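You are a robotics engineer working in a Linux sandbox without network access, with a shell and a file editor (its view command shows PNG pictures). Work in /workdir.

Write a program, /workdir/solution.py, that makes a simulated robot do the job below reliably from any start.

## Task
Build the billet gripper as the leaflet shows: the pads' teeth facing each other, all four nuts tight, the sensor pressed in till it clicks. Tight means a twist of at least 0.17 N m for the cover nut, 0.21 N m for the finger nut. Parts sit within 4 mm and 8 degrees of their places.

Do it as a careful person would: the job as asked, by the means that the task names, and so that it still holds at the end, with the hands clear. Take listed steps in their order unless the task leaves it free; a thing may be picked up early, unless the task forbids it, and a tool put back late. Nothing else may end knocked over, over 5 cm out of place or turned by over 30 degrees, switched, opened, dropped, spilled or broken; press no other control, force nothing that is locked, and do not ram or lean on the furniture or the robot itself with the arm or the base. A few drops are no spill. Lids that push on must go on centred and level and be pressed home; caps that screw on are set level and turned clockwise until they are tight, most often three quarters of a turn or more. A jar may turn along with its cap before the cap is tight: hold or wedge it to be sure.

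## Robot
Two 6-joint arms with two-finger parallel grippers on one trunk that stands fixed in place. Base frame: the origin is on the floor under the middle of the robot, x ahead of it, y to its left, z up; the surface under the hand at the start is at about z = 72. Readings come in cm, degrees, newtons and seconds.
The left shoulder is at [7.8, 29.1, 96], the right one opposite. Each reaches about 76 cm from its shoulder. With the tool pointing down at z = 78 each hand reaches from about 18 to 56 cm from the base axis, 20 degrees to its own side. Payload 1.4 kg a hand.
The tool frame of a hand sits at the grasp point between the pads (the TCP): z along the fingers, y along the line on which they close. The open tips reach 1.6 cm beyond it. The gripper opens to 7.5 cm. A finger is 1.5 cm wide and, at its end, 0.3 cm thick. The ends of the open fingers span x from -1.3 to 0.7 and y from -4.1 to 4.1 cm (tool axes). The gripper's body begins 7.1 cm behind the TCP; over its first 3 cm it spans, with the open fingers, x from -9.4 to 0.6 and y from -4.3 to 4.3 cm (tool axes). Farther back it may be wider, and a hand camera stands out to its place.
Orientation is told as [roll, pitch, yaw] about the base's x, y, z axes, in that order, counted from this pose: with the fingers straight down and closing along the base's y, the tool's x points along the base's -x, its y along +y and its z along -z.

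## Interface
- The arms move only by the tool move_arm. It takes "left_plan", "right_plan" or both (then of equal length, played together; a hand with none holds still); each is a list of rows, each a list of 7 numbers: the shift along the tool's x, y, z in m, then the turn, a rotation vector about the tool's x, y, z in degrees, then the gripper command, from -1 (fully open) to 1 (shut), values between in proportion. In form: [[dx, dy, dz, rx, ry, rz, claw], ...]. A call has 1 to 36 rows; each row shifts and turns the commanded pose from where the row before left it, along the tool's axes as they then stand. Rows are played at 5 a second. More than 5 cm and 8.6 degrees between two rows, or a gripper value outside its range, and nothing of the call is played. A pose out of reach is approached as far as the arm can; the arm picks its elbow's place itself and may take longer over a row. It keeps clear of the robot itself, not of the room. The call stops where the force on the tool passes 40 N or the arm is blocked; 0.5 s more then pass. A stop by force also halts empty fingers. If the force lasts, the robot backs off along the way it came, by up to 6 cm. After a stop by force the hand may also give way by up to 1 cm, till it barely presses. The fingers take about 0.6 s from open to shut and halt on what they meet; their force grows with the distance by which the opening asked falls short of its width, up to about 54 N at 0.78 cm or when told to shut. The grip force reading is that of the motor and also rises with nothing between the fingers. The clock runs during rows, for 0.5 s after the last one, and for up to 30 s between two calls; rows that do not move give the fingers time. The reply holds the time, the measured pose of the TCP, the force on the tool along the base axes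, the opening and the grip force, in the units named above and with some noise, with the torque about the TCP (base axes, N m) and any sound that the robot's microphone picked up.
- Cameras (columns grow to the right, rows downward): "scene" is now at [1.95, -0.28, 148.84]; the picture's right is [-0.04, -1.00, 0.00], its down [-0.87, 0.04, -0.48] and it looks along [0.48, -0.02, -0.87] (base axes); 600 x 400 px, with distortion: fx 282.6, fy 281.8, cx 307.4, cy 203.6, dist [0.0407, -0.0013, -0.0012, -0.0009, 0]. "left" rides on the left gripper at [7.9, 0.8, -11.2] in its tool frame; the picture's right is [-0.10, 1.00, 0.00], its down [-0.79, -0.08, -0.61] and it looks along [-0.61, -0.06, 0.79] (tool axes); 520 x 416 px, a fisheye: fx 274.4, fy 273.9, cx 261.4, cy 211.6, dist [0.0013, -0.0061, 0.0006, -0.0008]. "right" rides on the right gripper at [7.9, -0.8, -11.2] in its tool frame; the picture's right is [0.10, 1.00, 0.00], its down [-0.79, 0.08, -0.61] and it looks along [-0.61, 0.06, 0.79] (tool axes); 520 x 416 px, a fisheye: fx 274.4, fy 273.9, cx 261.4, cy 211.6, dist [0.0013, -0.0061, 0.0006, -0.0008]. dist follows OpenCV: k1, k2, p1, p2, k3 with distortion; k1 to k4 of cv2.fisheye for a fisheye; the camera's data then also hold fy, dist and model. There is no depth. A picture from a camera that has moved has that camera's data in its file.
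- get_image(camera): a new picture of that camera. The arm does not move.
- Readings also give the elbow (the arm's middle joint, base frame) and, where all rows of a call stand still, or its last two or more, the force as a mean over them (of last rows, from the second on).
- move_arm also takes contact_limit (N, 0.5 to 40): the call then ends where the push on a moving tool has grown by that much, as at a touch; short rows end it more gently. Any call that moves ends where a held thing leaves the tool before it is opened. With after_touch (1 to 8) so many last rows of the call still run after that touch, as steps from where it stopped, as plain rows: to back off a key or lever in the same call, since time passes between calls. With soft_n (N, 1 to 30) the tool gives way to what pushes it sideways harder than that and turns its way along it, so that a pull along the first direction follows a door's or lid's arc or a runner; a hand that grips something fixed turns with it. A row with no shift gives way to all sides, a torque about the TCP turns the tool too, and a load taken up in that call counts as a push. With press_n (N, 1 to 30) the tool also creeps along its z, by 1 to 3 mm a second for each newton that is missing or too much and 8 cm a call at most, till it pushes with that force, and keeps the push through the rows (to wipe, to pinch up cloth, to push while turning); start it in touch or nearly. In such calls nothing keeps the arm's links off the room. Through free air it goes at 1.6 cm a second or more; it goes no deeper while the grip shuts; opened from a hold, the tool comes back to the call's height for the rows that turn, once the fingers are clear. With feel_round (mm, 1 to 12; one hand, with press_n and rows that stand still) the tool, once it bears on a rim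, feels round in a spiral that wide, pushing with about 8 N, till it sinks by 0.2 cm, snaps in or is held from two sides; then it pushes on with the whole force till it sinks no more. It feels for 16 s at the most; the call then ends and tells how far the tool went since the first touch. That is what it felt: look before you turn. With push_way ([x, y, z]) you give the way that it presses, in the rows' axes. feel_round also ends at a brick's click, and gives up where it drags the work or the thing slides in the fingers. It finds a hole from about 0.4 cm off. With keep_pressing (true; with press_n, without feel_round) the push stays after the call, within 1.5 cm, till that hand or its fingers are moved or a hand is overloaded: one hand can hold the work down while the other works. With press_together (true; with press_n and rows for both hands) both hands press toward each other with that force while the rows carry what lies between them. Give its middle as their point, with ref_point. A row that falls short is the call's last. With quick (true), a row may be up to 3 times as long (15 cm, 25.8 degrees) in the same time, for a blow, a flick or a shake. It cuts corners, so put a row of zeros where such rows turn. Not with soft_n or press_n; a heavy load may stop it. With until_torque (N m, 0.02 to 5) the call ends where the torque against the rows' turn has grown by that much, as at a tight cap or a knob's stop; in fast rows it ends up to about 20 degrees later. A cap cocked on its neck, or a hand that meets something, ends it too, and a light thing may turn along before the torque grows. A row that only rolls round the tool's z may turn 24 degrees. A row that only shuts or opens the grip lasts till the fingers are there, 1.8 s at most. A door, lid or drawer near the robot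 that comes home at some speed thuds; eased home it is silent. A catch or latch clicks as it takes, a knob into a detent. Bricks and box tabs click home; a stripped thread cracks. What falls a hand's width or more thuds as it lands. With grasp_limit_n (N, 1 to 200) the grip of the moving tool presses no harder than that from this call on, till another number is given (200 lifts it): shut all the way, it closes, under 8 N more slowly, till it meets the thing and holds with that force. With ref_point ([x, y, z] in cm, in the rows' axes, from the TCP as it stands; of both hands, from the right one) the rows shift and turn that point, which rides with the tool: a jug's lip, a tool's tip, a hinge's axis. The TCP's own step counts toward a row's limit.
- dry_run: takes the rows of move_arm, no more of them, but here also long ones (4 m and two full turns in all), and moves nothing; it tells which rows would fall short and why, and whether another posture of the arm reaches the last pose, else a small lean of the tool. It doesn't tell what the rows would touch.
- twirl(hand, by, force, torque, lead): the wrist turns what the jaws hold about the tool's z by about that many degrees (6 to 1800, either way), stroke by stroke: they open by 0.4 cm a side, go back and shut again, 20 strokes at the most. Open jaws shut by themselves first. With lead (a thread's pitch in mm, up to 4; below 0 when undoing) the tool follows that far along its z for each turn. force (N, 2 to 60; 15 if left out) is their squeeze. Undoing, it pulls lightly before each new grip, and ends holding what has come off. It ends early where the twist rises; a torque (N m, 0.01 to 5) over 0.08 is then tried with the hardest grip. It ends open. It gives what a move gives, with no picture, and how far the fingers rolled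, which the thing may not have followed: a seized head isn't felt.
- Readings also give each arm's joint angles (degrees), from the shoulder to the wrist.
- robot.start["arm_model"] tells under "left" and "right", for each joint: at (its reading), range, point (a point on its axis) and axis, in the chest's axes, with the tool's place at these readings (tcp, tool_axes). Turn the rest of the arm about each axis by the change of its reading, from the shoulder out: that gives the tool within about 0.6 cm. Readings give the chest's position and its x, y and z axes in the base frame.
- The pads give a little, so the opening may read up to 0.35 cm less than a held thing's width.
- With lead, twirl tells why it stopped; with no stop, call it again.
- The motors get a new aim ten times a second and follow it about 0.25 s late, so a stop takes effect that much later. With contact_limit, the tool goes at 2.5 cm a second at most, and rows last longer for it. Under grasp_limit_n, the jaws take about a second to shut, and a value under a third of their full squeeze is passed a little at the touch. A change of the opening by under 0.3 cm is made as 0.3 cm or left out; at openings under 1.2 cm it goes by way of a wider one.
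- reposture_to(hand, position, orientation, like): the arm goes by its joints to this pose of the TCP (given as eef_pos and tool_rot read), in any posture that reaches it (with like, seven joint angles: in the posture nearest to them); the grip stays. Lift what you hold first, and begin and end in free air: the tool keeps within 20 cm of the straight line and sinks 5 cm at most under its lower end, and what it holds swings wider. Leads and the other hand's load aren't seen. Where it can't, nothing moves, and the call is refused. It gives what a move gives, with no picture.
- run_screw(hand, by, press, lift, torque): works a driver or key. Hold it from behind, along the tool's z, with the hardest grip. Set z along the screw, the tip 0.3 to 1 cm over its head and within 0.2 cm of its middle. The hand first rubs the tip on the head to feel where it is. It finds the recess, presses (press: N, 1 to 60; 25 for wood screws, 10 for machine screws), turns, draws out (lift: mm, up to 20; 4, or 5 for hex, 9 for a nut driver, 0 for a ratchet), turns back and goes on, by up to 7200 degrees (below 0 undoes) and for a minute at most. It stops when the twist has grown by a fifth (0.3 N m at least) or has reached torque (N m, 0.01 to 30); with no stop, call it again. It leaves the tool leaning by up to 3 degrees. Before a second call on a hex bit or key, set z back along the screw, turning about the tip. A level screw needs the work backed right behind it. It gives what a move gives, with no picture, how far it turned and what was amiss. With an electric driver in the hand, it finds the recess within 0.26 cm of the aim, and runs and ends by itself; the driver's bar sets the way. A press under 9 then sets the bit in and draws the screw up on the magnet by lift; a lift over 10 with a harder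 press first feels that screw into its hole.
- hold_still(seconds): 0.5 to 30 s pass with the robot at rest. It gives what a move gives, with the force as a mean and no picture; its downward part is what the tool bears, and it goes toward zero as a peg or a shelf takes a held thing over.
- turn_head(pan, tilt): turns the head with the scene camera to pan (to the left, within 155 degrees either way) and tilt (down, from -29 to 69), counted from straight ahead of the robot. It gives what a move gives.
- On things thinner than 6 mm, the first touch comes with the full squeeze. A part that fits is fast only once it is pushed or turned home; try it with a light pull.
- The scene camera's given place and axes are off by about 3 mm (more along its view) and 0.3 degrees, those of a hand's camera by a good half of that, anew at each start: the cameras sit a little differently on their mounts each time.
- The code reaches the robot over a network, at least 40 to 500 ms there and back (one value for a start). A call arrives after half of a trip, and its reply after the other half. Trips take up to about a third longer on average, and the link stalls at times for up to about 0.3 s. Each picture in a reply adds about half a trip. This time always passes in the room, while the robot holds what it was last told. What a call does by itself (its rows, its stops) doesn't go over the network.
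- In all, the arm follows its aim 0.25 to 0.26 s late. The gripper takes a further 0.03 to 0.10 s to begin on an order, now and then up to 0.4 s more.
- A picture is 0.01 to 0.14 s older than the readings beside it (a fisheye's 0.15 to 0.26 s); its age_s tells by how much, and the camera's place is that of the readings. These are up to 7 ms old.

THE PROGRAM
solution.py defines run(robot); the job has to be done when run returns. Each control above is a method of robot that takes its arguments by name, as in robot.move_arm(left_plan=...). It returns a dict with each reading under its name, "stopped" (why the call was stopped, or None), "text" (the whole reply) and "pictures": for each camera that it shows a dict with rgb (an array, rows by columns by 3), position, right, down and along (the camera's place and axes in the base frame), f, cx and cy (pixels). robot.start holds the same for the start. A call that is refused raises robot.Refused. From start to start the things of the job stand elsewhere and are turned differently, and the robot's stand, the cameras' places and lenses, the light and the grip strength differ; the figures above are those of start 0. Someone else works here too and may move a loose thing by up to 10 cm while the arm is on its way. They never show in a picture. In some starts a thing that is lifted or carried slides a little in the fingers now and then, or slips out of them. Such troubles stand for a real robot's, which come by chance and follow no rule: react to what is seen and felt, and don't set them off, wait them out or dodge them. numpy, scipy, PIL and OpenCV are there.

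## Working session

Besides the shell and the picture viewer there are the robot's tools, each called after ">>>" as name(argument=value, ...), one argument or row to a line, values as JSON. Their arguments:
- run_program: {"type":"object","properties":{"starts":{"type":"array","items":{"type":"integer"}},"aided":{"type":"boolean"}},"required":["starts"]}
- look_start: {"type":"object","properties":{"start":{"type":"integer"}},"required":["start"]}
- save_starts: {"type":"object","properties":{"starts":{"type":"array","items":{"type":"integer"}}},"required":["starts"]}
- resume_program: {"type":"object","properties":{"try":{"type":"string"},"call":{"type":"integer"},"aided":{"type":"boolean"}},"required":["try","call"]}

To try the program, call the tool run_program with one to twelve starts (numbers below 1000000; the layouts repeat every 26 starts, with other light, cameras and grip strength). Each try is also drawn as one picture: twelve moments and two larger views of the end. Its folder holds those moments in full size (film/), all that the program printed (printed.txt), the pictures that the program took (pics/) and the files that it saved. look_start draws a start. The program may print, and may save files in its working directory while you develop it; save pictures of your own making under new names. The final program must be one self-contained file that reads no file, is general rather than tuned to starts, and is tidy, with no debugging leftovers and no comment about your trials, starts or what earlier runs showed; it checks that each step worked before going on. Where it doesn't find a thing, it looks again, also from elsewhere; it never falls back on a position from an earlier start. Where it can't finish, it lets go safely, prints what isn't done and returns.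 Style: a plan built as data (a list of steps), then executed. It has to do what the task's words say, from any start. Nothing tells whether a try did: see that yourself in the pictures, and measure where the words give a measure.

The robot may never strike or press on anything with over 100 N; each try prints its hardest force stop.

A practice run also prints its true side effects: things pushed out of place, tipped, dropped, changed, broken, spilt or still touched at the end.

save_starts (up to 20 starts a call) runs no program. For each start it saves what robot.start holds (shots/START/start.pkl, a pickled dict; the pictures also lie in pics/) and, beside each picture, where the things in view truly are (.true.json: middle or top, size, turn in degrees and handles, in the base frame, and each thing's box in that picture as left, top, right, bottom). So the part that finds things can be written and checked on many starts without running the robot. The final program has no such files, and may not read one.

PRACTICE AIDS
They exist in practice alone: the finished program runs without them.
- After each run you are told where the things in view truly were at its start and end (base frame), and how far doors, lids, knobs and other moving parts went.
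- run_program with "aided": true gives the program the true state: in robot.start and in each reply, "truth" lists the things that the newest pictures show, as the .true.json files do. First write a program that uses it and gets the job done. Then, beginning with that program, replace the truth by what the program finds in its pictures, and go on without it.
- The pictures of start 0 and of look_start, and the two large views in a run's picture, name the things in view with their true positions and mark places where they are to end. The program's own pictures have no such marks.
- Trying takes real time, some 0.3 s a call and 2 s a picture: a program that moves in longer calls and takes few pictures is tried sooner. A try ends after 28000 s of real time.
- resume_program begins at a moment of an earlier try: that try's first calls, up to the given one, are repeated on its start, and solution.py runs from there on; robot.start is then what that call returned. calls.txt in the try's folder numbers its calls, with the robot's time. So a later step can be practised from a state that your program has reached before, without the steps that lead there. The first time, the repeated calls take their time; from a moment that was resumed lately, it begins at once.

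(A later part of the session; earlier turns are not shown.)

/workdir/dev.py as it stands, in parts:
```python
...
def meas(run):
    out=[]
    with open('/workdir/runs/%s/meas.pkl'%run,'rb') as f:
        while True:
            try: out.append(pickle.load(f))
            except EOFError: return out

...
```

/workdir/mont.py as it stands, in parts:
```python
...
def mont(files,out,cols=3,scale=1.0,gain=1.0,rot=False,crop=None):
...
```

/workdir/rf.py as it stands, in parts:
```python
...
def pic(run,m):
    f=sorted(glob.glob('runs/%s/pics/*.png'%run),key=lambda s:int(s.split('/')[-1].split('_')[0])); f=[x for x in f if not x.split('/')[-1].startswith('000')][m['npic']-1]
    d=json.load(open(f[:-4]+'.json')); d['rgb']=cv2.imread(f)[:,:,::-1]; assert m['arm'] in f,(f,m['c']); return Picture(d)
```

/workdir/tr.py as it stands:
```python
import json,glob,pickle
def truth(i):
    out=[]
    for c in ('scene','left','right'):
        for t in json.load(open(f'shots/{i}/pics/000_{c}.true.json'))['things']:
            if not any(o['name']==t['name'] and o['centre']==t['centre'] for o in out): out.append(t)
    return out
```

```bash
cd /workdir; cat t26.py; cat t27.py; cat t7.py
```

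```text
from t7 import *
np.set_printoptions(precision=1,suppress=True,linewidth=200)
G={k:grasps(k) for k in PARTS}
for i in map(int,sys.argv[1:]):
    b=world(i); K=b.knowledge; e0=K.errors.copy()
    for t in b.loose():
        if t.kind is BLOCK: continue
        k=max(j for j,s in enumerate(STEPS) if s.kind is t.kind); later=[s.kind for s in STEPS[k:]]+[BLOCK]
        coming=[Thing(s.kind,b.housing.pose@place_in_housing(s),None) for s in STEPS[:k]]
        late=Obstacles([b.housing]+coming+[o for o in b.loose() if o is not t and o.kind in later and o.kind is not t.kind],b.wall,b.table()); bare=Obstacles([b.housing]+b.loose(BLOCK),b.wall,b.table()); out=[]
        for f in (-1.7,0,1.7):
            K.errors[:]=e0
            for a in b.arms: K.errors[a.slot][:6]+=f*K.LINKED[0,:6]; K.errors[a.slot][30:33]+=f*K.LINKED[0,6:]
            out.append([min(site_costs(t.kind,[t.pose],a,G[t.kind],o,2.5)[0].min() for a in b.arms) for o in (late,bare)])
        out=np.array(out).T
        if out.max()>4.5: print(i,t.kind.name,where(b,t),'late',out[0],'bare',out[1],flush=True)
from t7 import *
np.set_printoptions(precision=1,suppress=True,linewidth=200)
def explore(i,kind,xy,f,show=3):
    b=world(i); K=b.knowledge
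    for a in b.arms: K.errors[a.slot][:6]+=f*K.LINKED[0,:6]; K.errors[a.slot][30:33]+=f*K.LINKED[0,6:]
    t=min(b.loose(kind),key=lambda t:np.linalg.norm(t.centre()[:2]-xy)); ob=Obstacles([b.housing]+b.loose(BLOCK),b.wall,b.table()); out=[]
    for a in b.arms:
      for g in grasps(kind):
        for spin in (range(0,360,5) if kind.spins==ROUND and kind is not SENSOR else kind.spins if kind is not SENSOR else (0,)):
            T=t.pose@turn('z',spin)@g.tool; q=a.joints_at(T)
            w=apply(inverse(a.base())@T,-TOOL)-shoulder(a.side); 
            if not level(T): continue
            r=min(a.room_at(T),a.room_at(shift(z=2.5)@T)); cl=[ob.clearance(T[None],g.span+s,m)[0] for s,m in ((.9,.2),(.45,0))]
            # shortfall in reach
            short=0
            if r<-80:
                u=(shoulder(a.side)-T[:3,3])*[1,1,0]; u/=np.linalg.norm(u)
                short=next((d for d in np.arange(.25,4,.25) if a.room_at(pose(u*d)@T)>2),9); r=2
            out.append((short+max(0,2-r)/4+max(0,.05-cl[0]),a.name[0],g.grip[:2],g.grip.skew,'tilt %.0f hd %.0f'%(tilt_of(T),np.arctan2(-T[1,0],-T[0,0])/RAD),'short',short,'room %.1f body %.1f'%(room(q),from_body(T)),'clear',np.array(cl),q.round()))
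    print(i,kind.name,f)
    for o in sorted(out,key=lambda o:o[0])[:show]: print('   %.2f'%o[0],*o[1:])
if __name__=='__main__':
  for c in ((25,PAD,(18,-34),0),(25,PAD,(18,-34),1.7),(25,COVER_NUT,(17,-23),1.7),(25,COVER,(67,-6),-1.7),(24,COVER_NUT,(61,0),-1.7),(18,COVER_NUT,(70,-12),-1.7),(15,FINGER_NUT,(58,8),-1.7),(6,SENSOR,(76,-16),0)): explore(*c)
import pickle,sys,json,time
import main
from main import *
from tr import truth
NM={'wedge piston':PISTON,'cover plate':COVER,'jaw slider':SLIDER,'gripper finger':FINGER,'toothed pad':PAD,'cover nut':COVER_NUT,'finger nut':FINGER_NUT,'jaw sensor':SENSOR}
H=pickle.load(open('H.pkl','rb'))
class R:
    class Refused(Exception): pass
    def get_image(s,camera): return s.start
    def reposture_to(s,**k): raise s.Refused()
def world(i,seed=None):
    r=R(); r.start=pickle.load(open(f'shots/{i}/start.pkl','rb')); b=Builder(r); K=b.knowledge
    h=H[i].copy(); h[2,3]=72; b.housing=K.add(HOUSING,h); b.housing.fitted=True; b.built['housing']=b.housing; b.map_table(b.picture(None))
    m=np.zeros(EXTENT,np.uint8); fill(m,np.argwhere(b.top),1); bk,lf,_=np.moveaxis(apply(inverse(h),places()),-1,0); fr=bk[b.top].min(); b.top=((m>0)|((bk>fr)&(bk<15)&(np.abs(lf)<48)))&~b.paper
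    K.add(BLOCK,h@shift(-4.3,-33))
    if seed is not None:
        g=np.random.default_rng(seed+100*i)
        for a in b.arms: K.errors[a.slot]=g.multivariate_normal(K.errors[a.slot],K.doubt[a.slot,a.slot])
    for t in truth(i):
        if t['name'] in NM: k=NM[t['name']]; K.add(k,at(*t['centre'][:2],72,t['yaw']-90*(k is SENSOR))@k.rests[0])
    return b
def where(b,t): return 'at %s r%.0f yaw%.0f rel%s'%(t.centre()[:2].round(),min(np.hypot(*(t.centre()-shoulder(g))[:2]) for g in(1,-1)),np.arctan2(*t.pose[1::-1,2*(t.kind is SENSOR)])/RAD,apply(inverse(b.housing.pose),t.centre())[:2].round())
if __name__=='__main__':
  seed=None if sys.argv[1]=='-' else int(sys.argv[1])
  for i in map(int,sys.argv[2:]):
    b=world(i,seed); K=b.knowledge; t0=time.time(); out=[]
    for s in STEPS:
        k=s.kind; c=[(t,b.plan(t,s)) for t in b.loose(k)]
        if not c: out.append(k.name+' unseen'); t=K.add(k,np.eye(4))
        else:
            t,p=min(c,key=lambda x:x[1].cost if x[1] else 999)
            if p is None:
                ob=b.obstacles(t); a=[site_costs(k,[t.pose],a,grasps(k),ob,2.5)[0].min() for a in b.arms]; e=[site_costs(k,[b.seat(s)],a,grasps(k),ob,s.rise+.3)[0].min() for a in b.arms]
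                o2=Obstacles([b.housing],[],72); c=[site_costs(k,[t.pose],a,grasps(k),o2,2.5)[0].min() for a in b.arms]
                out.append('**%s NONE src %.1f (alone %.1f) seat %.1f %s**'%(k.name,min(a),min(c),min(e),where(b,t)))
            else:
                rm=min(p.arm.room_at(p.source.tool),p.arm.room_at(shift(z=2.5)@p.source.tool))
                if p.cost>12 or p.arm.joints_at(p.source.tool)[2]<40: out.append('%s %s%s t%.0f c%.0f q3=%.0f g%.1f r%.0f;'%(k.name,p.arm.name[0].upper(),'' if p.final else '~',tilt_of(p.source.tool),p.cost,p.arm.joints_at(p.source.tool)[2],p.grasp.grip.cost,np.hypot(*(t.centre()-shoulder(p.arm.side))[:2])))
        t.pose=b.seat(s); t.fitted=True; t.step=s; b.built[s.name]=t
    print(i,' '.join(out),'%.0fs'%(time.time()-t0),flush=True)
```

```bash
cd /workdir; sed -n 1,12p runs/053_start15/log.txt | cut -c1-900; ls runs/053_start19/m | sed -n '/^03[23]/p' | head -20; ls runs/053_start19/pics | head -3; ls runs/053_start19/pics | wc -l; sed -n 320,332p runs/053_start19/calls.txt | cut -c1-150; cat mont.py
```

```text
  #25 l sees housing q0.73 n576 blur 1.7 surprise 5.5
  #25 l sees housing q0.73 n575 blur 3.9 surprise 4.3
== saved 0 at call 43 time 89.0 real 66
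stock: housing 1.00 [51.  13.9 76.3] 0; cover 0.86 [36.5 50.6 72.4] 168; pad 0.83 [34.  -7.2 72.7] 23; finger nut 0.83 [ 30.5 -23.5  72.7] 0; cover nut 0.82 [ 47.2 -13.1  72.6] 0; piston 0.81 [31.7 32.2 75.3] 0; pad 0.80 [54.6 32.2 72.7] 120; cover nut 0.76 [63.4 14.5 72.6] 0; finger 0.74 [33.7 12.8 72.8] -52; finger 0.69 [53.3 45.7 72.8] -178; finger nut 0.69 [58.9  8.7 72.7] 0; block 0.67 [ 47.2 -18.5  73. ] 177; sensor 0.66 [49.7 -3.9 72.7] -10; slider 0.60 [57.1 -4.3 74.7] 86; slider 0.60 [75.3 -5.1 74.7] 91
#45 carry finger nut left 3.67 relay Grip(point=(0, 0, 1.05), across=0, width=3.2, cost=0, skew=0, short=0, endwise=False) 30.0 30.0
  #49 l sees housing q0.76 n634 blur 1.6 surprise 10.9
#49 carry finger nut left 3.69 relay Grip(point=(0, 0, 1.05), across=0, width=3.2, cost=0, skew=0, short=0, endwise=False) 30.0 30.0
  #53 l sees housing q0.34 n634 blur 1.5 surprise 9.7
  #53 l sees finger nut q0.19 n14 blur 1.8 surprise 0.4
#53 carry finger nut none
#57 carry piston left -0.57 final Grip(point=(0, 0, 5.4), across=0, width=1.1, cost=0, skew=0, short=0, endwise=False) 20.01 20.0
#64 pick miss [ 0.02 -0.06 -0.04 -0.49  0.3  -0.13]
0321_covernut.jpg
0321_housing.jpg
0323_covernut.jpg
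0323_housing.jpg
0327_covernut.jpg
0327_housing.jpg
0331_covernut.jpg
0331_housing.jpg
0335_covernut.jpg
0335_housing.jpg
0339_covernut.jpg
0339_housing.jpg
000_left.json
000_left.png
000_right.json
446
320 695.8 s move_arm
321 696.2 s get_image
322 700.3 s move_arm
323 700.7 s get_image
324 704.6 s move_arm
325 705.1 s get_image
326 709.0 s move_arm
327 709.5 s get_image
328 713.1 s move_arm
329 713.5 s get_image
330 717.4 s move_arm
331 717.9 s get_image
332 721.6 s move_arm
import cv2, numpy as np, sys, glob
def mont(files,out,cols=3,scale=1.0,gain=1.0,rot=False,crop=None):
    ims=[]
    for f in files:
        im=cv2.imread(f) if isinstance(f,str) else f
        if crop: im=im[crop[1]:crop[3],crop[0]:crop[2]]
        if rot: im=im[::-1,::-1].copy()
        im=cv2.resize(im,None,fx=scale,fy=scale,interpolation=cv2.INTER_CUBIC if scale>1 else cv2.INTER_AREA)
        if gain!=1: im=np.clip(255*(im/255.*gain)**0.8,0,255).astype(np.uint8)
        if isinstance(f,str): cv2.putText(im,f.split('/')[-1][:-4],(4,14),0,0.5,(0,255,255),1)
        ims.append(im)
    h=max(i.shape[0] for i in ims); w=max(i.shape[1] for i in ims)
    ims=[cv2.copyMakeBorder(i,0,h-i.shape[0],0,w-i.shape[1],0) for i in ims]
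    while len(ims)%cols: ims.append(np.zeros_like(ims[0]))
    cv2.imwrite(out,np.vstack([np.hstack(ims[i:i+cols]) for i in range(0,len(ims),cols)]))
```

```bash
cd /workdir; for k in 25 6; do echo "=== $k"; grep -nE "^(Trouble|Not done|Done|stock)|carry|closed|reach again" runs/053_start$k/log.txt | cut -c1-800 | head -70; done
```

```text
=== 25
3:stock: housing 1.00 [49.4 -8.3 76.2] -45; finger nut 0.86 [ 43.6 -27.2  72.6] 0; finger nut 0.86 [35.8 -5.  72.6] 0; cover 0.84 [67.3 -5.3 72.3] 70; piston 0.83 [38.7  6.1 75.2] 0; pad 0.82 [47.   4.6 72.6] 49; cover nut 0.76 [30.  -8.3 72.5] 0; finger 0.76 [49.9 18.1 72.7] 114; finger 0.75 [63.2 15.4 72.7] 105; block 0.73 [ 23.3 -28.7  72.9] 134; slider 0.70 [ 56.1 -18.8  74.6] 166; sensor 0.67 [ 25.1 -12.1  72.6] 57; slider 0.61 [ 35.2 -32.2  74.6] 19; cover 0.49 [ 16.4 -10.9  72.3] 90
4:#83 carry piston right -0.65 final Grip(point=(0, 0, 5.4), across=0, width=1.1, cost=0, skew=0, short=0, endwise=False) 15.03 15.02
6:#91 closed 1.09 1.1
19:Done: piston.
23:#120 carry slider right -0.26 final Grip(point=(0, 0, 3.05), across=0, width=2.1, cost=0, skew=0, short=0, endwise=False) 25.03 25.02
25:#130 closed 2.42 2.1
26:#134 carry slider right -0.16 final Grip(point=(0, 0, 3.05), across=0, width=2.1, cost=0, skew=0, short=0, endwise=False) 25.0 25.02
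28:#145 closed 2.13 2.1
45:Done: left slider.
53:#184 carry slider right 0.72 final Grip(point=(0, 0, 3.05), across=90, width=2.74, cost=0, skew=0, short=0, endwise=False) 14.97 15.01
55:#189 closed 2.76 2.74
72:Done: right slider.
78:Trouble: no cover is within reach.
80:Trouble: no cover is within reach.
82:Trouble: no cover is within reach.
84:Trouble: no cover is within reach.
86:Trouble: no cover is within reach.
88:Trouble: no cover is within reach.
90:Not done: cover, left cover nut, right cover nut, left finger, right finger, left finger nut, right finger nut, left pad, right pad, sensor (gave up after 6 tries).
=== 6
1:Trouble: no free way for the right hand.
17:stock: housing 1.00 [50.8  8.9 76.4] -0; finger nut 0.86 [29.  16.9 72.7] 0; finger nut 0.85 [35.4 -5.4 72.7] 0; cover 0.85 [55.8 33.9 72.5] -0; pad 0.84 [ 57.1 -10.8  72.8] 13; pad 0.83 [ 53.8 -17.5  72.8] 75; piston 0.84 [29.7 28.1 75.4] 0; cover nut 0.78 [ 38.6 -13.4  72.7] 0; cover nut 0.77 [ 60.6 -27.1  72.7] 0; finger 0.72 [37.5 46.4 72.8] -102; slider 0.72 [64.2  2.7 74.8] -0; finger 0.72 [40.  21.5 72.8] 168; slider 0.71 [ 38.3 -23.4  74.8] 108; block 0.65 [ 46.7 -24.2  73.1] 177; sensor 0.61 [ 75.8 -15.3  72.8] 64
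18:#77 carry piston left -0.52 final Grip(point=(0, 0, 5.4), across=0, width=1.1, cost=0, skew=0, short=0, endwise=False) 15.01 14.99
20:#83 closed 1.08 1.1
32:Done: piston.
36:#113 carry slider left 2.82 final Grip(point=(0, 0, 3.05), across=0, width=2.1, cost=0, skew=0, short=0, endwise=False) 35.01 34.99
38:#121 closed 2.14 2.1
52:Done: left slider.
57:#157 carry slider right 7.08 relay Grip(point=(0, 0, 5.2), across=30, width=0.72, cost=2, skew=0, short=None, endwise=False) 50.02 50.0
59:#165 closed 0.65 0.72
62:#178 carry slider left -0.37 final Grip(point=(0, 0, 3.05), across=90, width=2.74, cost=0, skew=0, short=0, endwise=False) 20.0 20.0
64:#188 closed 2.76 2.74
83:Done: right slider.
91:#238 carry cover left 0.26 final Grip(point=(0, 0, 0.9), across=0, width=5.6, cost=0.0, skew=0, short=0, endwise=False) 15.0 14.98
93:#247 closed 5.58 5.6
115:Done: cover.
118:#324 carry cover nut left -0.52 final Grip(point=(0, 0, 1.05), across=0, width=2.4, cost=0, skew=0, short=0, endwise=False) 20.0 20.0
120:#331 closed 2.26 2.4
169:Done: left cover nut.
173:#437 carry cover nut right -0.14 final Grip(point=(0, 0, 1.05), across=0, width=2.4, cost=0, skew=0, short=0, endwise=False) 30.0 30.01
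175:#444 closed 2.26 2.4
249:Done: right cover nut.
253:#598 carry finger left -0.5 final Grip(point=(0, 3.96, 0.95), across=90, width=2.78, cost=0, skew=0, short=0, endwise=False) 15.01 14.98
255:#605 closed 2.73 2.78
274:Done: left finger.
279:#645 carry finger left 2.26 final Grip(point=(0, 3.96, 0.95), across=90, width=2.78, cost=0, skew=0, short=0, endwise=False) 35.03 35.29
281:#652 closed 2.73 2.78
292:Done: right finger.
297:#681 carry finger nut left -0.45 final Grip(point=(0, 0, 1.05), across=0, width=3.2, cost=0, skew=0, short=0, endwise=False) 25.02 24.95
299:#689 closed 3.04 3.2
345:Done: left finger nut.
349:#790 carry finger nut left -0.51 final Grip(point=(0, 0, 1.05), across=0, width=3.2, cost=0, skew=0, short=0, endwise=False) 20.01 20.29
351:#797 closed 3.04 3.2
407:Done: right finger nut.
411:#922 carry pad right 2.75 relay Grip(point=(0, 0, 1.0), across=90, width=3.0, cost=0, skew=0, short=0, endwise=False) 15.01 15.0
413:#929 closed 2.94 3.0
414:#942 carry pad none
415:#944 carry pad left -0.42 final Grip(point=(0, 0, 1.0), across=90, width=3.0, cost=0, skew=0, short=0, endwise=False) 15.01 14.98
417:#954 closed 2.94 3.0
438:Done: left pad.
442:#999 carry pad right 3.01 relay Grip(point=(-0.2, 0, 1.0), across=0, width=3.4, cost=0.3, skew=0, short=0, endwise=False) 25.0 25.0
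444:#1006 closed 3.38 3.4
445:#1019 carry pad left -0.5 final Grip(point=(0, 0, 1.0), across=90, width=3.0, cost=0, skew=0, short=0, endwise=False) 15.01 15.3
447:#1027 closed 2.94 3.0
458:Done: right pad.
463:Trouble: no sensor is within reach.
465:Trouble: no sensor is within reach.
467:Trouble: no sensor is within reach.
469:Trouble: no sensor is within reach.
471:Trouble: no sensor is within reach.
473:Trouble: no sensor is within reach.
475:Not done: sensor (gave up after 6 tries).
```

```bash
cd /workdir; cat > pic.py <<'E'
import sys,glob
from mont import *
def pics(run,calls):
    L=[l.split() for l in open('runs/%s/calls.txt'%run)]; F=sorted(glob.glob('runs/%s/pics/*.png'%run),key=lambda f:int(f.split('/')[-1].split('_')[0]))[3:]
    n=[int(l[0]) for l in L if len(l)>3 and l[3]=='get_image']
    return [F[n.index(c)] for c in calls]
if __name__=='__main__':
    print(pics(sys.argv[1],map(int,sys.argv[2:])))
E
ls runs/053_start15/pics | head -30; head -5 runs/053_start15/calls.txt; sed -n 44,56p runs/053_start15/calls.txt
```

```text
000_left.json
000_left.png
000_right.json
000_right.png
000_scene.json
000_scene.png
001_left.json
001_left.png
003_right.json
003_right.png
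010_scene.json
010_scene.png
012_scene.json
012_scene.png
015_left.json
015_left.png
017_left.json
017_left.png
020_left.json
020_left.png
022_left.json
022_left.png
025_left.json
025_left.png
028_left.json
028_left.png
030_left.json
030_left.png
036_right.json
036_right.png
1 0.1 s get_image
2 1.0 s reposture_to
3 1.1 s get_image
4 2.1 s reposture_to
5 4.6 s move_arm
44 98.5 s move_arm
45 98.6 s get_image
46 103.2 s move_arm
47 103.3 s get_image
48 107.7 s move_arm
49 107.8 s get_image
50 112.5 s move_arm
51 112.6 s get_image
52 117.0 s move_arm
53 117.0 s get_image
54 121.4 s move_arm
55 121.5 s get_image
56 129.4 s move_arm
```

```bash
cd /workdir; python -c "
from mont import *
mont(['runs/053_start15/pics/%03d_left.png'%c for c in (45,47,49,51,53,55)]+['runs/053_start19/pics/%03d_left.png'%c for c in (323,325,327)],'v.png',3,1.0,1.3,True)"
```

```text
[ WARN:0@0.011] global loadsave.cpp:275 findDecoder imread_('runs/053_start15/pics/045_left.png'): can't open/read file: check file path/integrity
Traceback (most recent call last):
  File "<string>", line 3, in <module>
    mont(['runs/053_start15/pics/%03d_left.png'%c for c in (45,47,49,51,53,55)]+['runs/053_start19/pics/%03d_left.png'%c for c in (323,325,327)],'v.png',3,1.0,1.3,True)
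    ~~~~^^^^^^^^^^^^^^^^^^^^^^^^^^^^^^^^^^^^^^^^^^^^^^^^^^^^^^^^^^^^^^^^^^^^^^^^^^^^^^^^^^^^^^^^^^^^^^^^^^^^^^^^^^^^^^^^^^^^^^^^^^^^^^^^^^^^^^^^^^^^^^^^^^^^^^^^^^^^^^^^
  File "/workdir/mont.py", line 7, in mont
    if rot: im=im[::-1,::-1].copy()
               ~~^^^^^^^^^^^
TypeError: 'NoneType' object is not subscriptable
```

View /workdir/v.png

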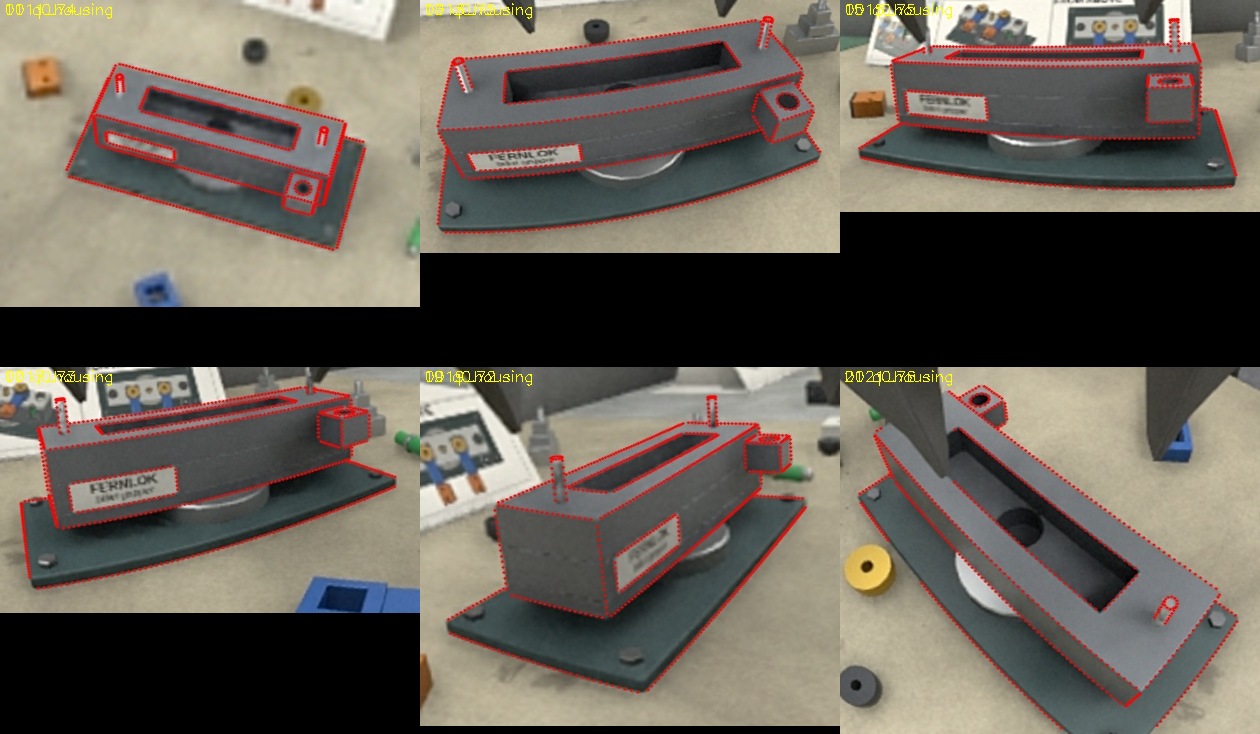

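```bash
cd /workdir; ls runs/053_start15/pics/*.png | sed 's/.*\///' | head -40 | tr '\n' ' '; grep get_image runs/053_start15/calls.txt | head -37 | cut -d' ' -f1 | tr '\n' ' '; python pic.py 053_start15 45 47 49 51 53 55
```

```text
000_left.png 000_right.png 000_scene.png 001_left.png 003_right.png 010_scene.png 012_scene.png 015_left.png 017_left.png 020_left.png 022_left.png 025_left.png 028_left.png 030_left.png 036_right.png 038_right.png 041_right.png 043_right.png 046_right.png 048_right.png 051_right.png 057_left.png 059_left.png 062_left.png 064_left.png 067_left.png 069_left.png 072_left.png 074_left.png 075_left.png 083_left.png 086_left.png 097_left.png 098_right.png 101_left.png 102_right.png 116_left.png 139_left.png 141_left.png 143_left.png 1 3 9 11 13 15 17 19 21 23 25 29 31 33 35 37 39 41 45 47 49 51 53 55 57 59 60 67 69 79 80 83 84 97 118 120 122 ['runs/053_start15/pics/057_left.png', 'runs/053_start15/pics/059_left.png', 'runs/053_start15/pics/062_left.png', 'runs/053_start15/pics/064_left.png', 'runs/053_start15/pics/067_left.png', 'runs/053_start15/pics/069_left.png']
```

```bash
cd /workdir; python -c "
from pic import *
mont(pics('053_start15',(45,47,49,51,53,55))+pics('053_start19',(323,325,327)),'v.png',3,0.9,1.3,True)"
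```

```text
(no output)
```

View /workdir/v.png

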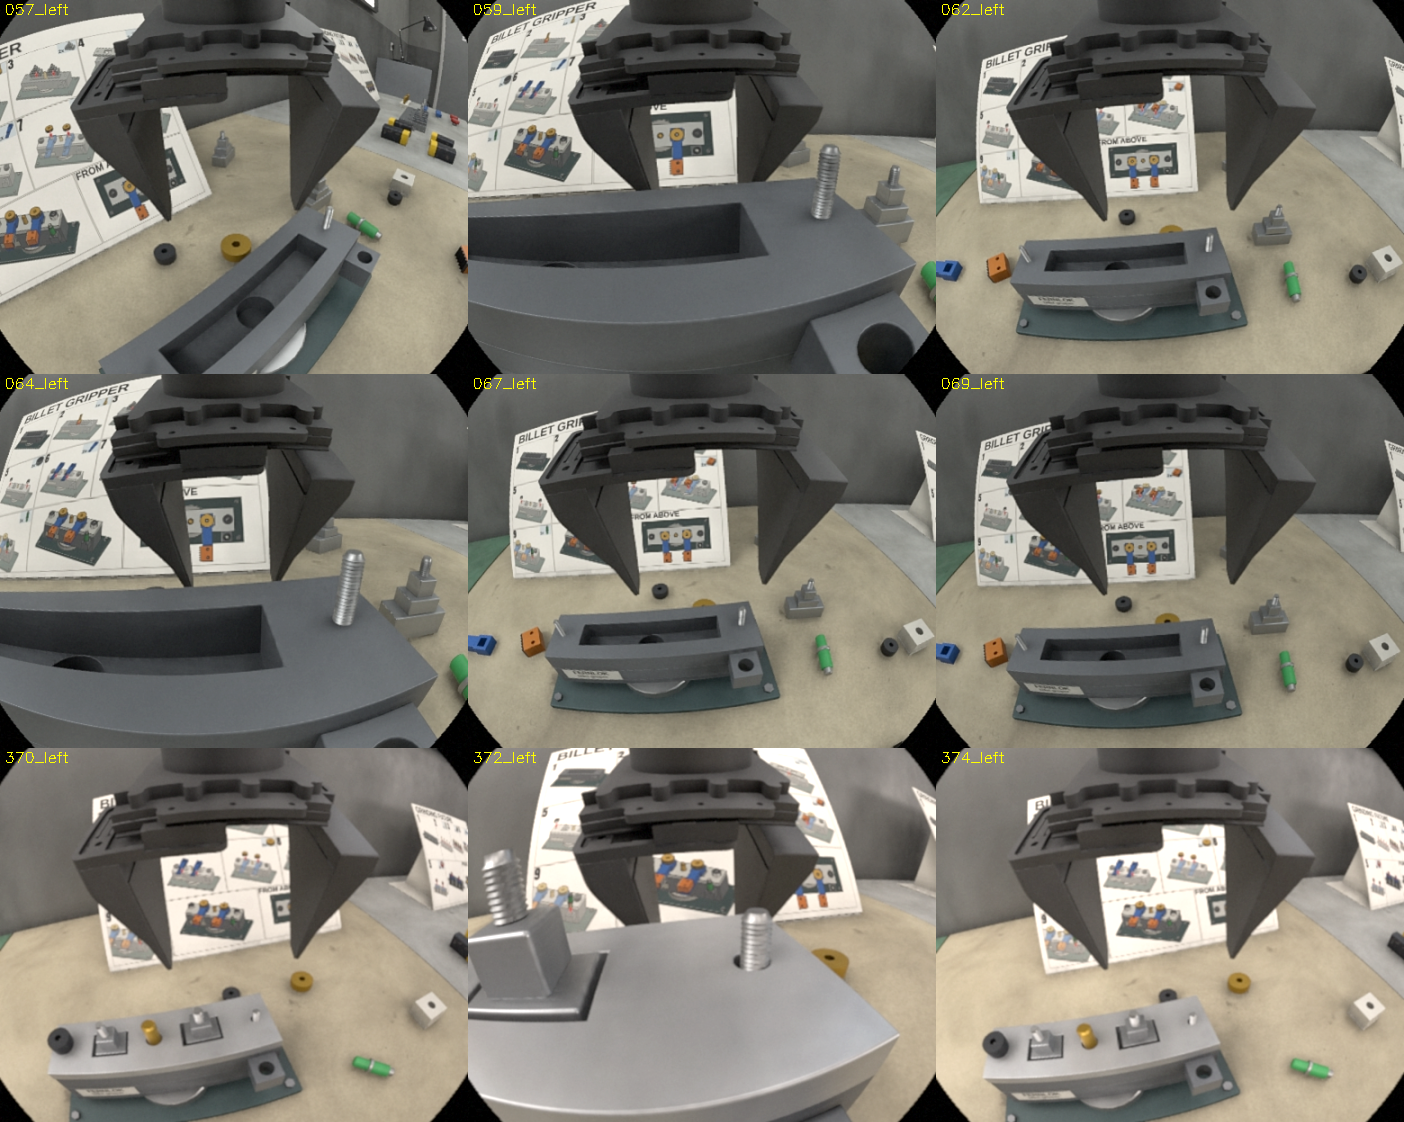

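```bash
cd /workdir; python -c "
from pic import *
mont(sorted(glob.glob('runs/053_start15/m/004[579]*')+glob.glob('runs/053_start15/m/005[135]*')+glob.glob('runs/053_start19/m/0325*')),'v.png',4,0.8)"; python - <<'E'
import dev
from dev import *
for m in meas('053_start15'):
    if 40<m['c']<58: print(m['c'],m['kind'],m['q'].round(1),(m['cmd']-m['q']).round(2),m['quality'],np.sqrt(np.diag(np.linalg.inv(m['told']+1e-9*np.eye(6))))*[1,1,1,57,57,57])
E
```

```text
41 housing [ 65.   65.   43.4  54.5 138.3  67.9] [ 0.01  0.65  0.84 -0.51  0.08 -0.32] 0.7251368794501735 [0.02 0.01 0.01 0.07 0.12 0.16]
45 housing [ 18.7  57.4  51.4  56.9  82.4 -23.3] [-0.17  0.49  1.03 -0.75 -0.13 -0.16] 0.7461207999585246 [0.01 0.01 0.02 0.13 0.08 0.06]
45 finger nut [ 18.7  57.4  51.4  56.9  82.4 -23.3] [-0.17  0.49  1.03 -0.75 -0.13 -0.16] 0.783197918892686 [    0.35     0.34     0.55     1.29     1.41 37394.62]
47 housing [ 23.8  67.8  51.6  36.7 100.8  17.2] [ 0.04  0.92  0.39 -0.05  0.22  0.48] 0.6778581250683027 [0.02 0.01 0.01 0.05 0.08 0.07]
49 housing [27.  45.3 64.1 57.3 98.4 22.2] [ 0.33 -0.56 -1.49  0.66 -0.47  0.63] 0.7585695711947755 [0.01 0.01 0.01 0.08 0.09 0.06]
49 housing [27.  45.3 64.1 57.3 98.4 22.2] [ 0.33 -0.56 -1.49  0.66 -0.47  0.63] 0.7576075257916173 [0.01 0.01 0.01 0.08 0.09 0.06]
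49 finger nut [27.  45.3 64.1 57.3 98.4 22.2] [ 0.33 -0.56 -1.49  0.66 -0.47  0.63] 0.7889471484410501 [     35.         2.11      36.74      11.94      54.65 1790896.24]
51 housing [ 24.   67.2  51.4  36.1 101.3  17.9] [ 0.04  1.3  -0.25  0.28 -0.05  0.03] 0.6878602918480079 [0.02 0.01 0.01 0.07 0.1  0.08]
53 housing [27.  44.6 64.4 57.1 98.5 22.2] [ 0.32  0.17 -1.95  0.89 -0.44  0.74] 0.33920657832361856 [0.02 0.01 0.02 0.11 0.15 0.09]
53 finger nut [27.  44.6 64.4 57.1 98.5 22.2] [ 0.32  0.17 -1.95  0.89 -0.44  0.74] 0.18653643171911374 [     33.89       1.67      37.37      34.72      53.81 1800156.61]
55 housing [27.  45.7 62.6 58.2 98.5 22.3] [ 0.08  0.95 -0.94  0.72 -0.35  0.58] 0.7555495011828667 [0.01 0.01 0.01 0.08 0.09 0.05]
57 piston [ -4.4   7.6 131.   35.9  89.2  -7.3] [ 0.23  0.93  0.16 -0.47 -0.34  0.02] 0.7042675282393684 [    0.21     0.03     0.5      0.25     1.33 36887.48]
```

View /workdir/v.png

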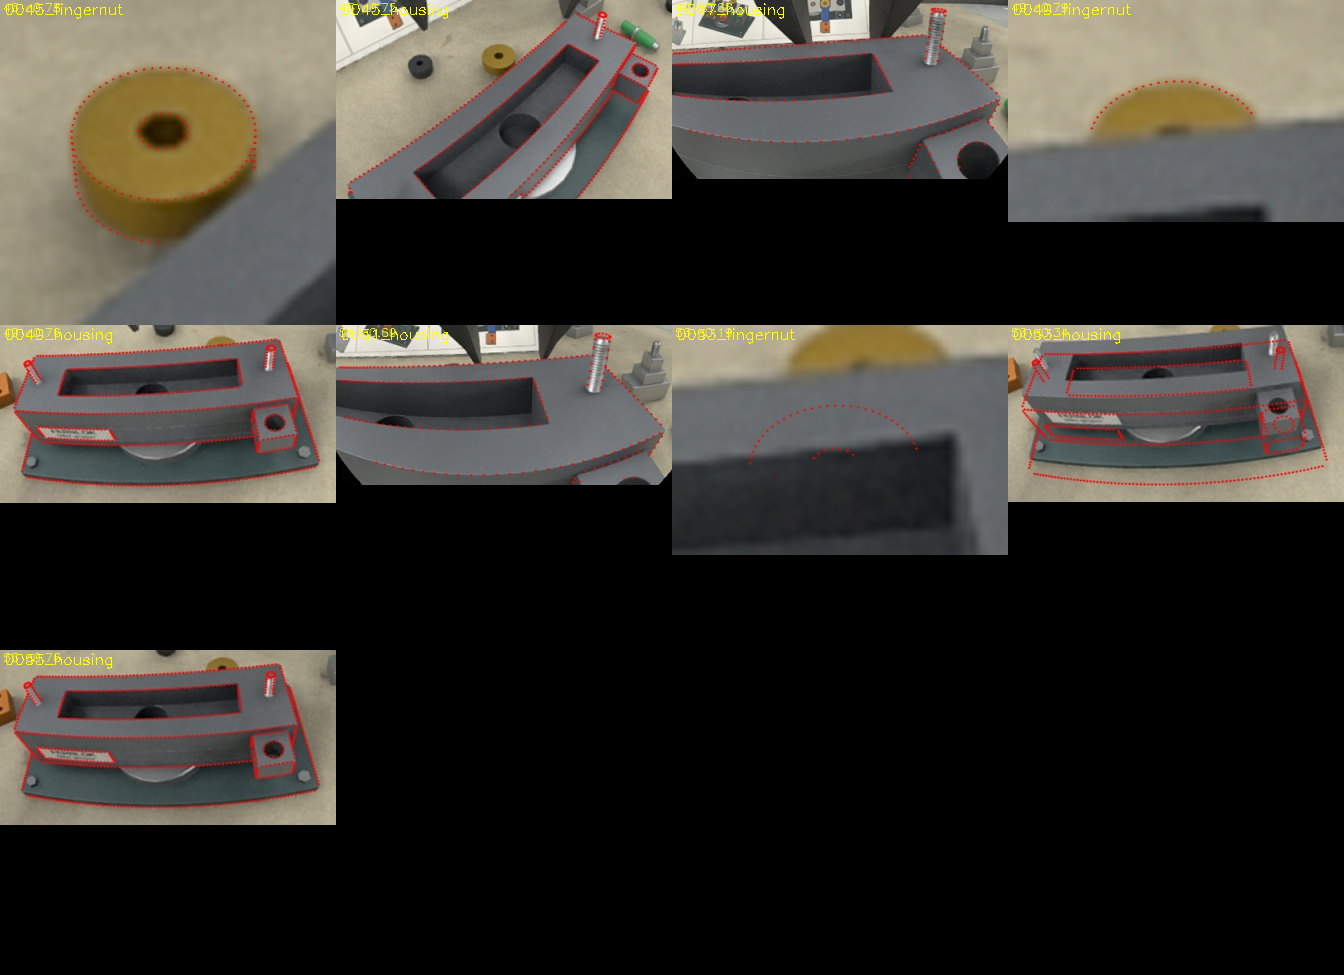

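```bash
cd /workdir; cat src/3_*.py
```

```text
# ---------------------------------------------------------------- pictures

class Picture:
    """One camera picture. Poses that its methods take are in the camera's frame."""

    def __init__(self, data):
        u, _, v = np.linalg.svd(np.array([data['right'], data['down'], data['along']], float).T)
        self.told = pose(data['position'], u @ v)
        self.focal = np.array([data['f'], data.get('fy', data['f'])])
        self.centre = np.array([data['cx'], data['cy']])
        self.dist, self.fisheye = np.array(data['dist'], float), data['model'] == 'fisheye'
        self.rgb = np.asarray(data['rgb'])[..., :3].astype(np.float32)
        self.light = cv2.GaussianBlur(128 * (self.rgb / 128) ** 1.8, (0, 0), 0.6)
        self.screens = []

    def project(self, points):
        k = self.dist
        if self.fisheye:
            r = np.hypot(points[..., 0], points[..., 1])
            t = np.arctan2(r, points[..., 2])
            bent = t * np.polyval([*k[3::-1], 1], t * t)
            return self.centre + self.focal * points[..., :2] * (bent / np.maximum(r, 1e-9))[..., None]
        x, y = np.moveaxis(points[..., :2] / np.maximum(points[..., 2:], 1e-3), -1, 0)
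        r = np.minimum(x * x + y * y, 9)
        radial = np.polyval([k[4], k[1], k[0], 1], r)
        return self.centre + self.focal * np.stack([x * radial + 2 * k[2] * x * y + k[3] * (r + 2 * x * x),
                                                    y * radial + 2 * k[3] * x * y + k[2] * (r + 2 * y * y)], -1)

    def shows(self, points, without=None):
        """Which points lie in the picture, with nothing known in front of them."""
        pixels = self.project(points)
        seen = ((pixels > 3) & (pixels < np.array(self.rgb.shape[1::-1]) - 4)).all(1) & (points[:, 2] > 1)
        if self.fisheye:
            seen &= np.linalg.norm(pixels - self.centre, axis=1) < 272
        for owner, shape, T, grow in self.screens:
            if owner is None or owner is not without:
                back = inverse(T)
                seen[seen] = ~shape.hides(apply(back, points[seen]), back[:3, 3], grow)
        return seen

    @staticmethod
    def read(image, pixels):
        pixels = pixels.astype(np.float32)
        return cv2.remap(image, pixels[..., 0], pixels[..., 1], cv2.INTER_LINEAR, borderMode=cv2.BORDER_REPLICATE)

    def outline(self, shape, T, owner=None):
        """The visible edge points of a shape, their pixels, their normals and their weights."""
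        eye = inverse(T)[:3, 3]
        points, tangents = shape.edges(eye)
        seen = ~shape.hides(points, eye)
        view = eye - shape.points
        seen[:len(view)] &= (view * shape.faces[:, :3]).sum(1) * (view * shape.faces[:, 3:]).sum(1) <= 0
        seen[seen] = self.shows(apply(T, points[seen]), owner)
        points, tangents = points[seen], tangents[seen]
        pixels = self.project(apply(T, points))
        along = (self.project(apply(T, points + 0.01 * tangents)) - pixels) * 100
        length = np.maximum(np.linalg.norm(along, axis=1), 1e-9)
        return points, pixels, np.c_[-along[:, 1], along[:, 0]] / length[:, None], np.minimum(length * shape.step / 3, 1)

    def crossings(self, pixels, normals, reach):
        """Offsets and strengths of the picture's edges along each normal."""
        steps = np.arange(-reach - 0.5, reach + 0.75, 0.5)
        spots = pixels[:, None] + steps[None, :, None] * normals[:, None]
        side = np.c_[normals[:, 1], -normals[:, 0]][:, None]
        left, middle, right = (self.read(self.light, spots + k * side) for k in (-1, 0, 1))
        profile = (left + middle + right) / 3
        level = cv2.blur(profile.mean(2), (13, 1))[:, 1:-1] + 30

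        def contrast(change):
            grey = change.mean(2, keepdims=True)
            return np.sqrt(grey[..., 0] ** 2 + 2 * ((change - grey) ** 2).sum(2)) / level

        g = np.maximum(contrast(profile[:, 2:] - profile[:, :-2]) - 0.35 * contrast((right - left)[:, 1:-1]), 0)
        a, b, c = g[:, :-2], g[:, 1:-1], g[:, 2:]
        offsets = steps[2:-2] + 0.25 * np.clip((a - c) / np.minimum(a - 2 * b + c, -1e-9), -1, 1)
        return offsets, np.where((b >= a) & (b > c) & (b > 0.012), b * b / (b * b + 0.04 ** 2), 0)

    def motion(self, T, points, pixels):
        """How the pixels move for each small twist of the shape."""
        return np.stack([self.project(apply(T @ twist(e * 1e-4), points)) - pixels for e in np.eye(6)], -1) * 1e4

    def fit(self, shape, expected, doubt, start=None, owner=None, widths=(2.5, 1.5, 1, 0.7, 0.7)):
        """Draws the shape's edges onto the picture's; gives the pose, what the picture tells and how well it fits."""
        T, prior = expected if start is None else start, np.linalg.inv(doubt)
        for width in widths:
            points, pixels, normals, weights = self.outline(shape, T, owner)
            if weights.sum() < 3:
                return Fit(T, np.zeros((6, 6)), 0.0, 0.0)
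            offsets, strengths = self.crossings(pixels, normals, np.ceil(2.5 * width + 1))
            J = np.einsum('nij,ni->nj', self.motion(T, points, pixels), normals)
            away, step = untwist(inverse(expected) @ T), np.zeros(6)
            for _ in range(4):
                pull = strengths * np.exp(-0.5 * ((offsets - (J @ step)[:, None]) / width) ** 2)
                total = pull.sum(1)
                target = (pull * offsets).sum(1) / np.maximum(total, 1e-9)
                support = weights * total / (total + 0.25)
                told = J.T @ (J * support[:, None]) / width ** 2
                step = np.linalg.solve(told + prior, J.T @ (support * target) / width ** 2 - prior @ away)
            T = T @ twist(step)
        return Fit(T, told, support.sum() / weights.sum(), weights.sum())

    def slide(self, shape, T, reach, owner=None):
        """Swings the shape about the camera to where its edges match best, within so many pixels."""
        points, pixels, normals, weights = self.outline(shape, T, owner)
        if weights.sum() < 3:
            return T
        grey = self.light.mean(2, keepdims=True)
        layers = np.concatenate([grey, 1.41 * (self.light - grey)], 2)
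        gx, gy = (cv2.Sobel(layers, cv2.CV_32F, *order) / (8 * (grey + 30)) for order in ((1, 0), (0, 1)))
        xx, xy, yy = (gx * gx).sum(2), (gx * gy).sum(2), (gy * gy).sum(2)
        grain = cv2.GaussianBlur(np.stack([xx - yy, 2 * xy], -1) / (xx + yy + 0.035 ** 2)[..., None], (0, 0), 1.5)
        grain = np.pad(grain, ((reach, reach), (reach, reach), (0, 0)))
        cells = np.round(pixels[:, ::-1]).astype(int)
        low, high = cells.min(0), cells.max(0) + 1
        stencil = np.zeros((*(high - low), 2), np.float32)
        nx, ny = normals.T
        np.add.at(stencil, tuple((cells - low).T), np.c_[nx * nx - ny * ny, 2 * nx * ny] * weights[:, None])
        match = cv2.matchTemplate(grain[low[0]:high[0] + 2 * reach, low[1]:high[1] + 2 * reach], stencil, cv2.TM_CCORR)
        centre = apply(T, points.mean(0))[None]
        swing = np.linalg.pinv(self.motion(np.eye(4), centre, self.project(centre))[0, :, 3:])
        return twist(np.r_[0, 0, 0, swing @ (np.array(cv2.minMaxLoc(match)[3]) - reach)]) @ T


Fit = namedtuple('Fit', 'pose told quality amount')
Find = namedtuple('Find', 'score kind pose')

CELL = 0.25
CORNER, EXTENT = np.array([-15.0, -95.0]), np.array([480, 760])


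def cells(points, size=CELL):
    return (np.asarray(points)[..., :2] - CORNER) / size


def places(low=(0, 0), high=EXTENT):
    """The points of the table's plane that a range of cells stands for."""
    i, j = np.meshgrid(np.arange(low[0], high[0]), np.arange(low[1], high[1]), indexing='ij')
    return np.stack([CORNER[0] + i * CELL, CORNER[1] + j * CELL, np.full(i.shape, TABLE)], -1)


def fill(image, spots, value):
    cv2.fillConvexPoly(image, cv2.convexHull(np.round(spots[:, ::-1] * 16).astype(np.int32)), value, shift=4)


def disc(radius):
    return cv2.getStructuringElement(cv2.MORPH_ELLIPSE, (2 * radius + 1, 2 * radius + 1))


class TopView:
    """A picture laid flat on the table's plane and sorted into colours, judged against the table's own."""

    def __init__(self, picture, camera, bare=None, centre=None, radius=None):
        self.picture, self.camera = picture, camera
        self.low, high = np.zeros(2, int), EXTENT
        if centre is not None:
            self.low, high = (np.clip(cells(centre) + k * radius / CELL, 0, EXTENT).astype(int) for k in (-1, 1))
        self.window = np.s_[self.low[0]:high[0], self.low[1]:high[1]]
        self.places = places(self.low, high)
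        points = apply(inverse(camera), self.places)
        coarse = points[::2, ::2]
        seen = picture.shows(coarse.reshape(-1, 3)).reshape(coarse.shape[:2]).repeat(2, 0).repeat(2, 1)
        self.seen = seen[:points.shape[0], :points.shape[1]].astype(np.float32)
        logs = np.log(picture.read(cv2.GaussianBlur(picture.rgb, (0, 0), 0.7), picture.project(points)) + 4)
        tone = np.stack([logs[..., 0] - logs[..., 1], logs[..., 1] - logs[..., 2], logs.mean(2)], -1)
        self.colours = self.sort(tone - self.table_tone(tone, None if bare is None else bare[self.window]))

    def table_tone(self, tone, bare):
        """The bare table's colour at each place: known from before, or the commonest warm one in the middle."""
        seen = self.seen > 0
        if bare is not None and (seen & bare).sum() > 200:
            usual = np.median(tone[seen & bare], axis=0)
        else:
            rays = self.places - self.camera[:3, 3]
            middle = rays @ self.camera[:3, 2] > 0.9 * np.linalg.norm(rays, axis=2)
            warm = tone[seen & middle & (tone[..., 0] > -0.08) & (tone[..., 1] > 0.08) & (tone[..., 2] > 3.9)]
            warm = warm[::1 + len(warm) // 600] if len(warm) else tone[0]
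            usual = warm[np.argmax((np.abs(warm[:, None] - warm) < [0.03, 0.03, 0.15]).all(2).sum(1))]
        local = usual
        for _ in range(2):
            plain = (seen & (np.abs(tone - local) < [0.06, 0.06, 0.25]).all(2)).astype(np.float32)[..., None]
            sums = cv2.blur(cv2.blur(np.concatenate([tone * plain, plain], 2), (61, 61)), (61, 61))
            local = (sums[..., :3] + 0.02 * usual) / (sums[..., 3:] + 0.02)
        return local

    def sort(self, tone):
        red, warm, light = np.moveaxis(tone, -1, 0)
        neutral = ramp(warm, -0.07, -0.13) * ramp(warm, -0.42, -0.3) * ramp(red, -0.26, -0.18)
        dull = ramp(warm, 0.3, 0.15) * ramp(warm, -0.5, -0.35) * ramp(red, -0.35, -0.2)
        colours = dict(
            table=ramp(np.abs(red), 0.12, 0.06) * ramp(np.abs(warm), 0.13, 0.07) * ramp(light, 0.35, 0.2)
            * ramp(light, -0.9, -0.6),
            yellow=ramp(warm, 0.15, 0.35) * ramp(0.5 * warm - red, -0.04, 0.04) * ramp(red, -0.15, -0.05),
            orange=ramp(red, 0.1, 0.25) * ramp(red - 0.4 * warm, 0, 0.08),
            green=ramp(red, -0.2, -0.4) * ramp(warm, -0.1, 0.02),
            blue=ramp(warm, -0.3, -0.45),
            grey=neutral * ramp(light, -0.9, -0.65),
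            metal=neutral,
            dark=dull * ramp(light, -0.4, -0.7),
            white=ramp(light, 0.15, 0.3) * dull,
            teal=ramp(red, -0.14, -0.2) * ramp(warm, -0.06, -0.12) * ramp(warm, -0.38, -0.3) * ramp(light, -0.3, -0.5))
        return {name: (layer * self.seen).astype(np.float32) for name, layer in colours.items()}

    def shadow(self, points):
        """The cells in which the camera sees these points."""
        eye = self.camera[:3, 3]
        return cells(eye + (points - eye) * ((eye[2] - TABLE) / np.maximum(eye[2] - points[:, 2:], 2))) - self.low

    def cut(self, layer, low, high):
        inner, outer = np.clip(low, 0, layer.shape), np.clip(high, 0, layer.shape)
        piece = np.zeros(high - low, np.float32)
        if (outer > inner).all():
            (a, b), (c, d) = inner - low, outer - low
            piece[a:c, b:d] = layer[inner[0]:outer[0], inner[1]:outer[1]]
        return piece

    def match(self, kind, T, reach):
        """Shifts a thing over the table to where the colours fit it best."""
        eye = self.camera[:3, 3]
        whole = self.shadow(apply(T, kind.shape.corners()))
        low, high = np.floor(whole.min(0)).astype(int) - 5, np.ceil(whole.max(0)).astype(int) + 6
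        if (high - low).max() > 200:
            return Find(-1.0, kind, T)
        names = [None] + list(self.colours)
        paint = np.zeros(high - low, np.uint8)
        for solid in sorted(kind.shape.solids, key=lambda s: -np.linalg.norm(apply(T, s.corners.mean(0)) - eye)):
            for corners, colour in [(solid.corners, solid.colour)] + (solid.marks if T[2, 2] > 0.5 else []):
                fill(paint, self.shadow(apply(T, corners)) - low, 1 + names.index(colour))
        body = (paint > 0).astype(np.uint8)
        rim = cv2.dilate(body, disc(4)) > cv2.dilate(body, disc(1))
        paint[cv2.erode(body, disc(1)) == 0] = 0

        def total(layer, mask):
            return cv2.matchTemplate(self.cut(layer, low - reach, high + reach), mask.astype(np.float32), cv2.TM_CCORR)

        inside = paint > 1
        hits = sum(total(self.colours[names[k - 1]], paint == k) for k in np.unique(paint[inside]))
        around = 0.6 * total(self.colours[kind.colour], rim) + 0.4 * total(self.seen - self.colours['table'], rim)
        score = hits / (0.6 * total(self.seen, inside) + 0.4 * max(inside.sum(), 1)) \
            - (around + 0.3) / (total(self.seen, rim) + 1)
        near = score >= score.max() - 0.015
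        near &= np.hypot(*(np.indices(score.shape).T - np.unravel_index(score.argmax(), score.shape)).T) < 3
        move = (np.argwhere(near).mean(0) - reach) * CELL * (1 - kind.size[2] / 2 / (eye[2] - TABLE))
        return Find(float(score.max()), kind, shift(*move) @ T)

    def seeds(self, kind, allowed, count):
        """Places on the table at which a patch of the thing's colour stands out."""
        width = np.sort(kind.size[:2])[0] / CELL / 3
        layer = self.colours[kind.colour]
        if kind is HOUSING:
            layer = cv2.GaussianBlur(layer, (0, 0), width)
        blob = cv2.GaussianBlur(layer, (0, 0), width) - cv2.GaussianBlur(layer, (0, 0), 3 * width)
        peaks = (blob >= cv2.dilate(blob, disc(int(2 + kind.size[:2].max())))) & (blob > (0.02 if kind is HOUSING else 0.12))
        spots = np.argwhere(peaks & allowed)
        eye = self.camera[:3, 3]
        nearer = 1 - min(kind.size[2], kind.rests[0][2, 3] + kind.size[2]) * 0.4 / (eye[2] - TABLE)
        return [np.r_[(eye + (self.places[i, j] - eye) * nearer)[:2], TABLE]
                for i, j in spots[np.argsort(-blob[tuple(spots.T)])[:count]]]

    def locate(self, kind, seed, rest):
        """The best pose near a seed, by colour first and by edges then."""
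        period, span = kind.period(rest), np.ptp(apply(rest, kind.shape.corners()), axis=0)[:2].max()
        headings = range(0, period, 10 if span > 8 else 15) if period else [0]
        if kind is HOUSING:
            headings = np.arctan2(seed[1], seed[0]) / RAD + np.arange(-80, 81, 10)
        finds = [self.match(kind, pose(seed) @ turn('z', a) @ rest, int(5 + span * 1.5)) for a in headings]
        scores = np.array([find.score for find in finds])
        peaks = np.flatnonzero((scores >= np.roll(scores, 1)) & (scores >= np.roll(scores, -1))
                               & (scores > max(0.15, scores.max() - 0.2)))
        results = []
        for k in peaks[np.argsort(-scores[peaks])][:4]:
            T = finds[k].pose
            centre = pose(apply(T, kind.middle))
            rough = max((self.match(kind, centre @ turn('z', a) @ inverse(centre) @ T, 3)
                         for a in ((0, -3, 3, -6, 6) if period else (0,))), key=lambda find: find.score)
            level = adjoint(pose(axes=rough.pose[:3, :3].T))
            loose = 0.15 if self.picture.fisheye else 0.02
            fit = self.picture.fit(kind.shape, inverse(self.camera) @ rough.pose,
                                   level @ spread(0.4, 0.4, loose, 5 * loose, 5 * loose, 8) @ level.T,
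                                   widths=(4, 2.5, 1.5, 1, 0.7) if self.picture.fisheye else (1, 0.7))
            results.append(Find((rough.score + fit.quality) / 2, kind, self.camera @ fit.pose))
        return results

    def find(self, kinds, allowed=None, handled=()):
        """The things in view, best first, no two in one place. Kinds that were handled may have fallen over."""
        allowed = self.seen > 0 if allowed is None else allowed[self.window]
        finds = [find._replace(score=find.score - 0.02 * k) for kind in kinds
                 for seed in self.seeds(kind, allowed, 4 + 3 * kind.count)
                 for k, rest in enumerate(kind.rests if kind in handled else kind.rests[:1])
                 for find in self.locate(kind, seed, rest)]
        kept, taken = [], np.zeros(self.seen.shape, np.uint8)
        for find in sorted(finds, key=lambda find: -find.score):
            mask = np.zeros_like(taken)
            for solid in find.kind.shape.solids:
                fill(mask, self.shadow(apply(find.pose, solid.corners)), 1)
            mask &= self.colours[find.kind.colour] > 0.5
            if find.score > 0.3 and (mask & taken).sum() < 0.35 * mask.sum():
                kept.append(find)
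                taken |= mask
        return kept
```

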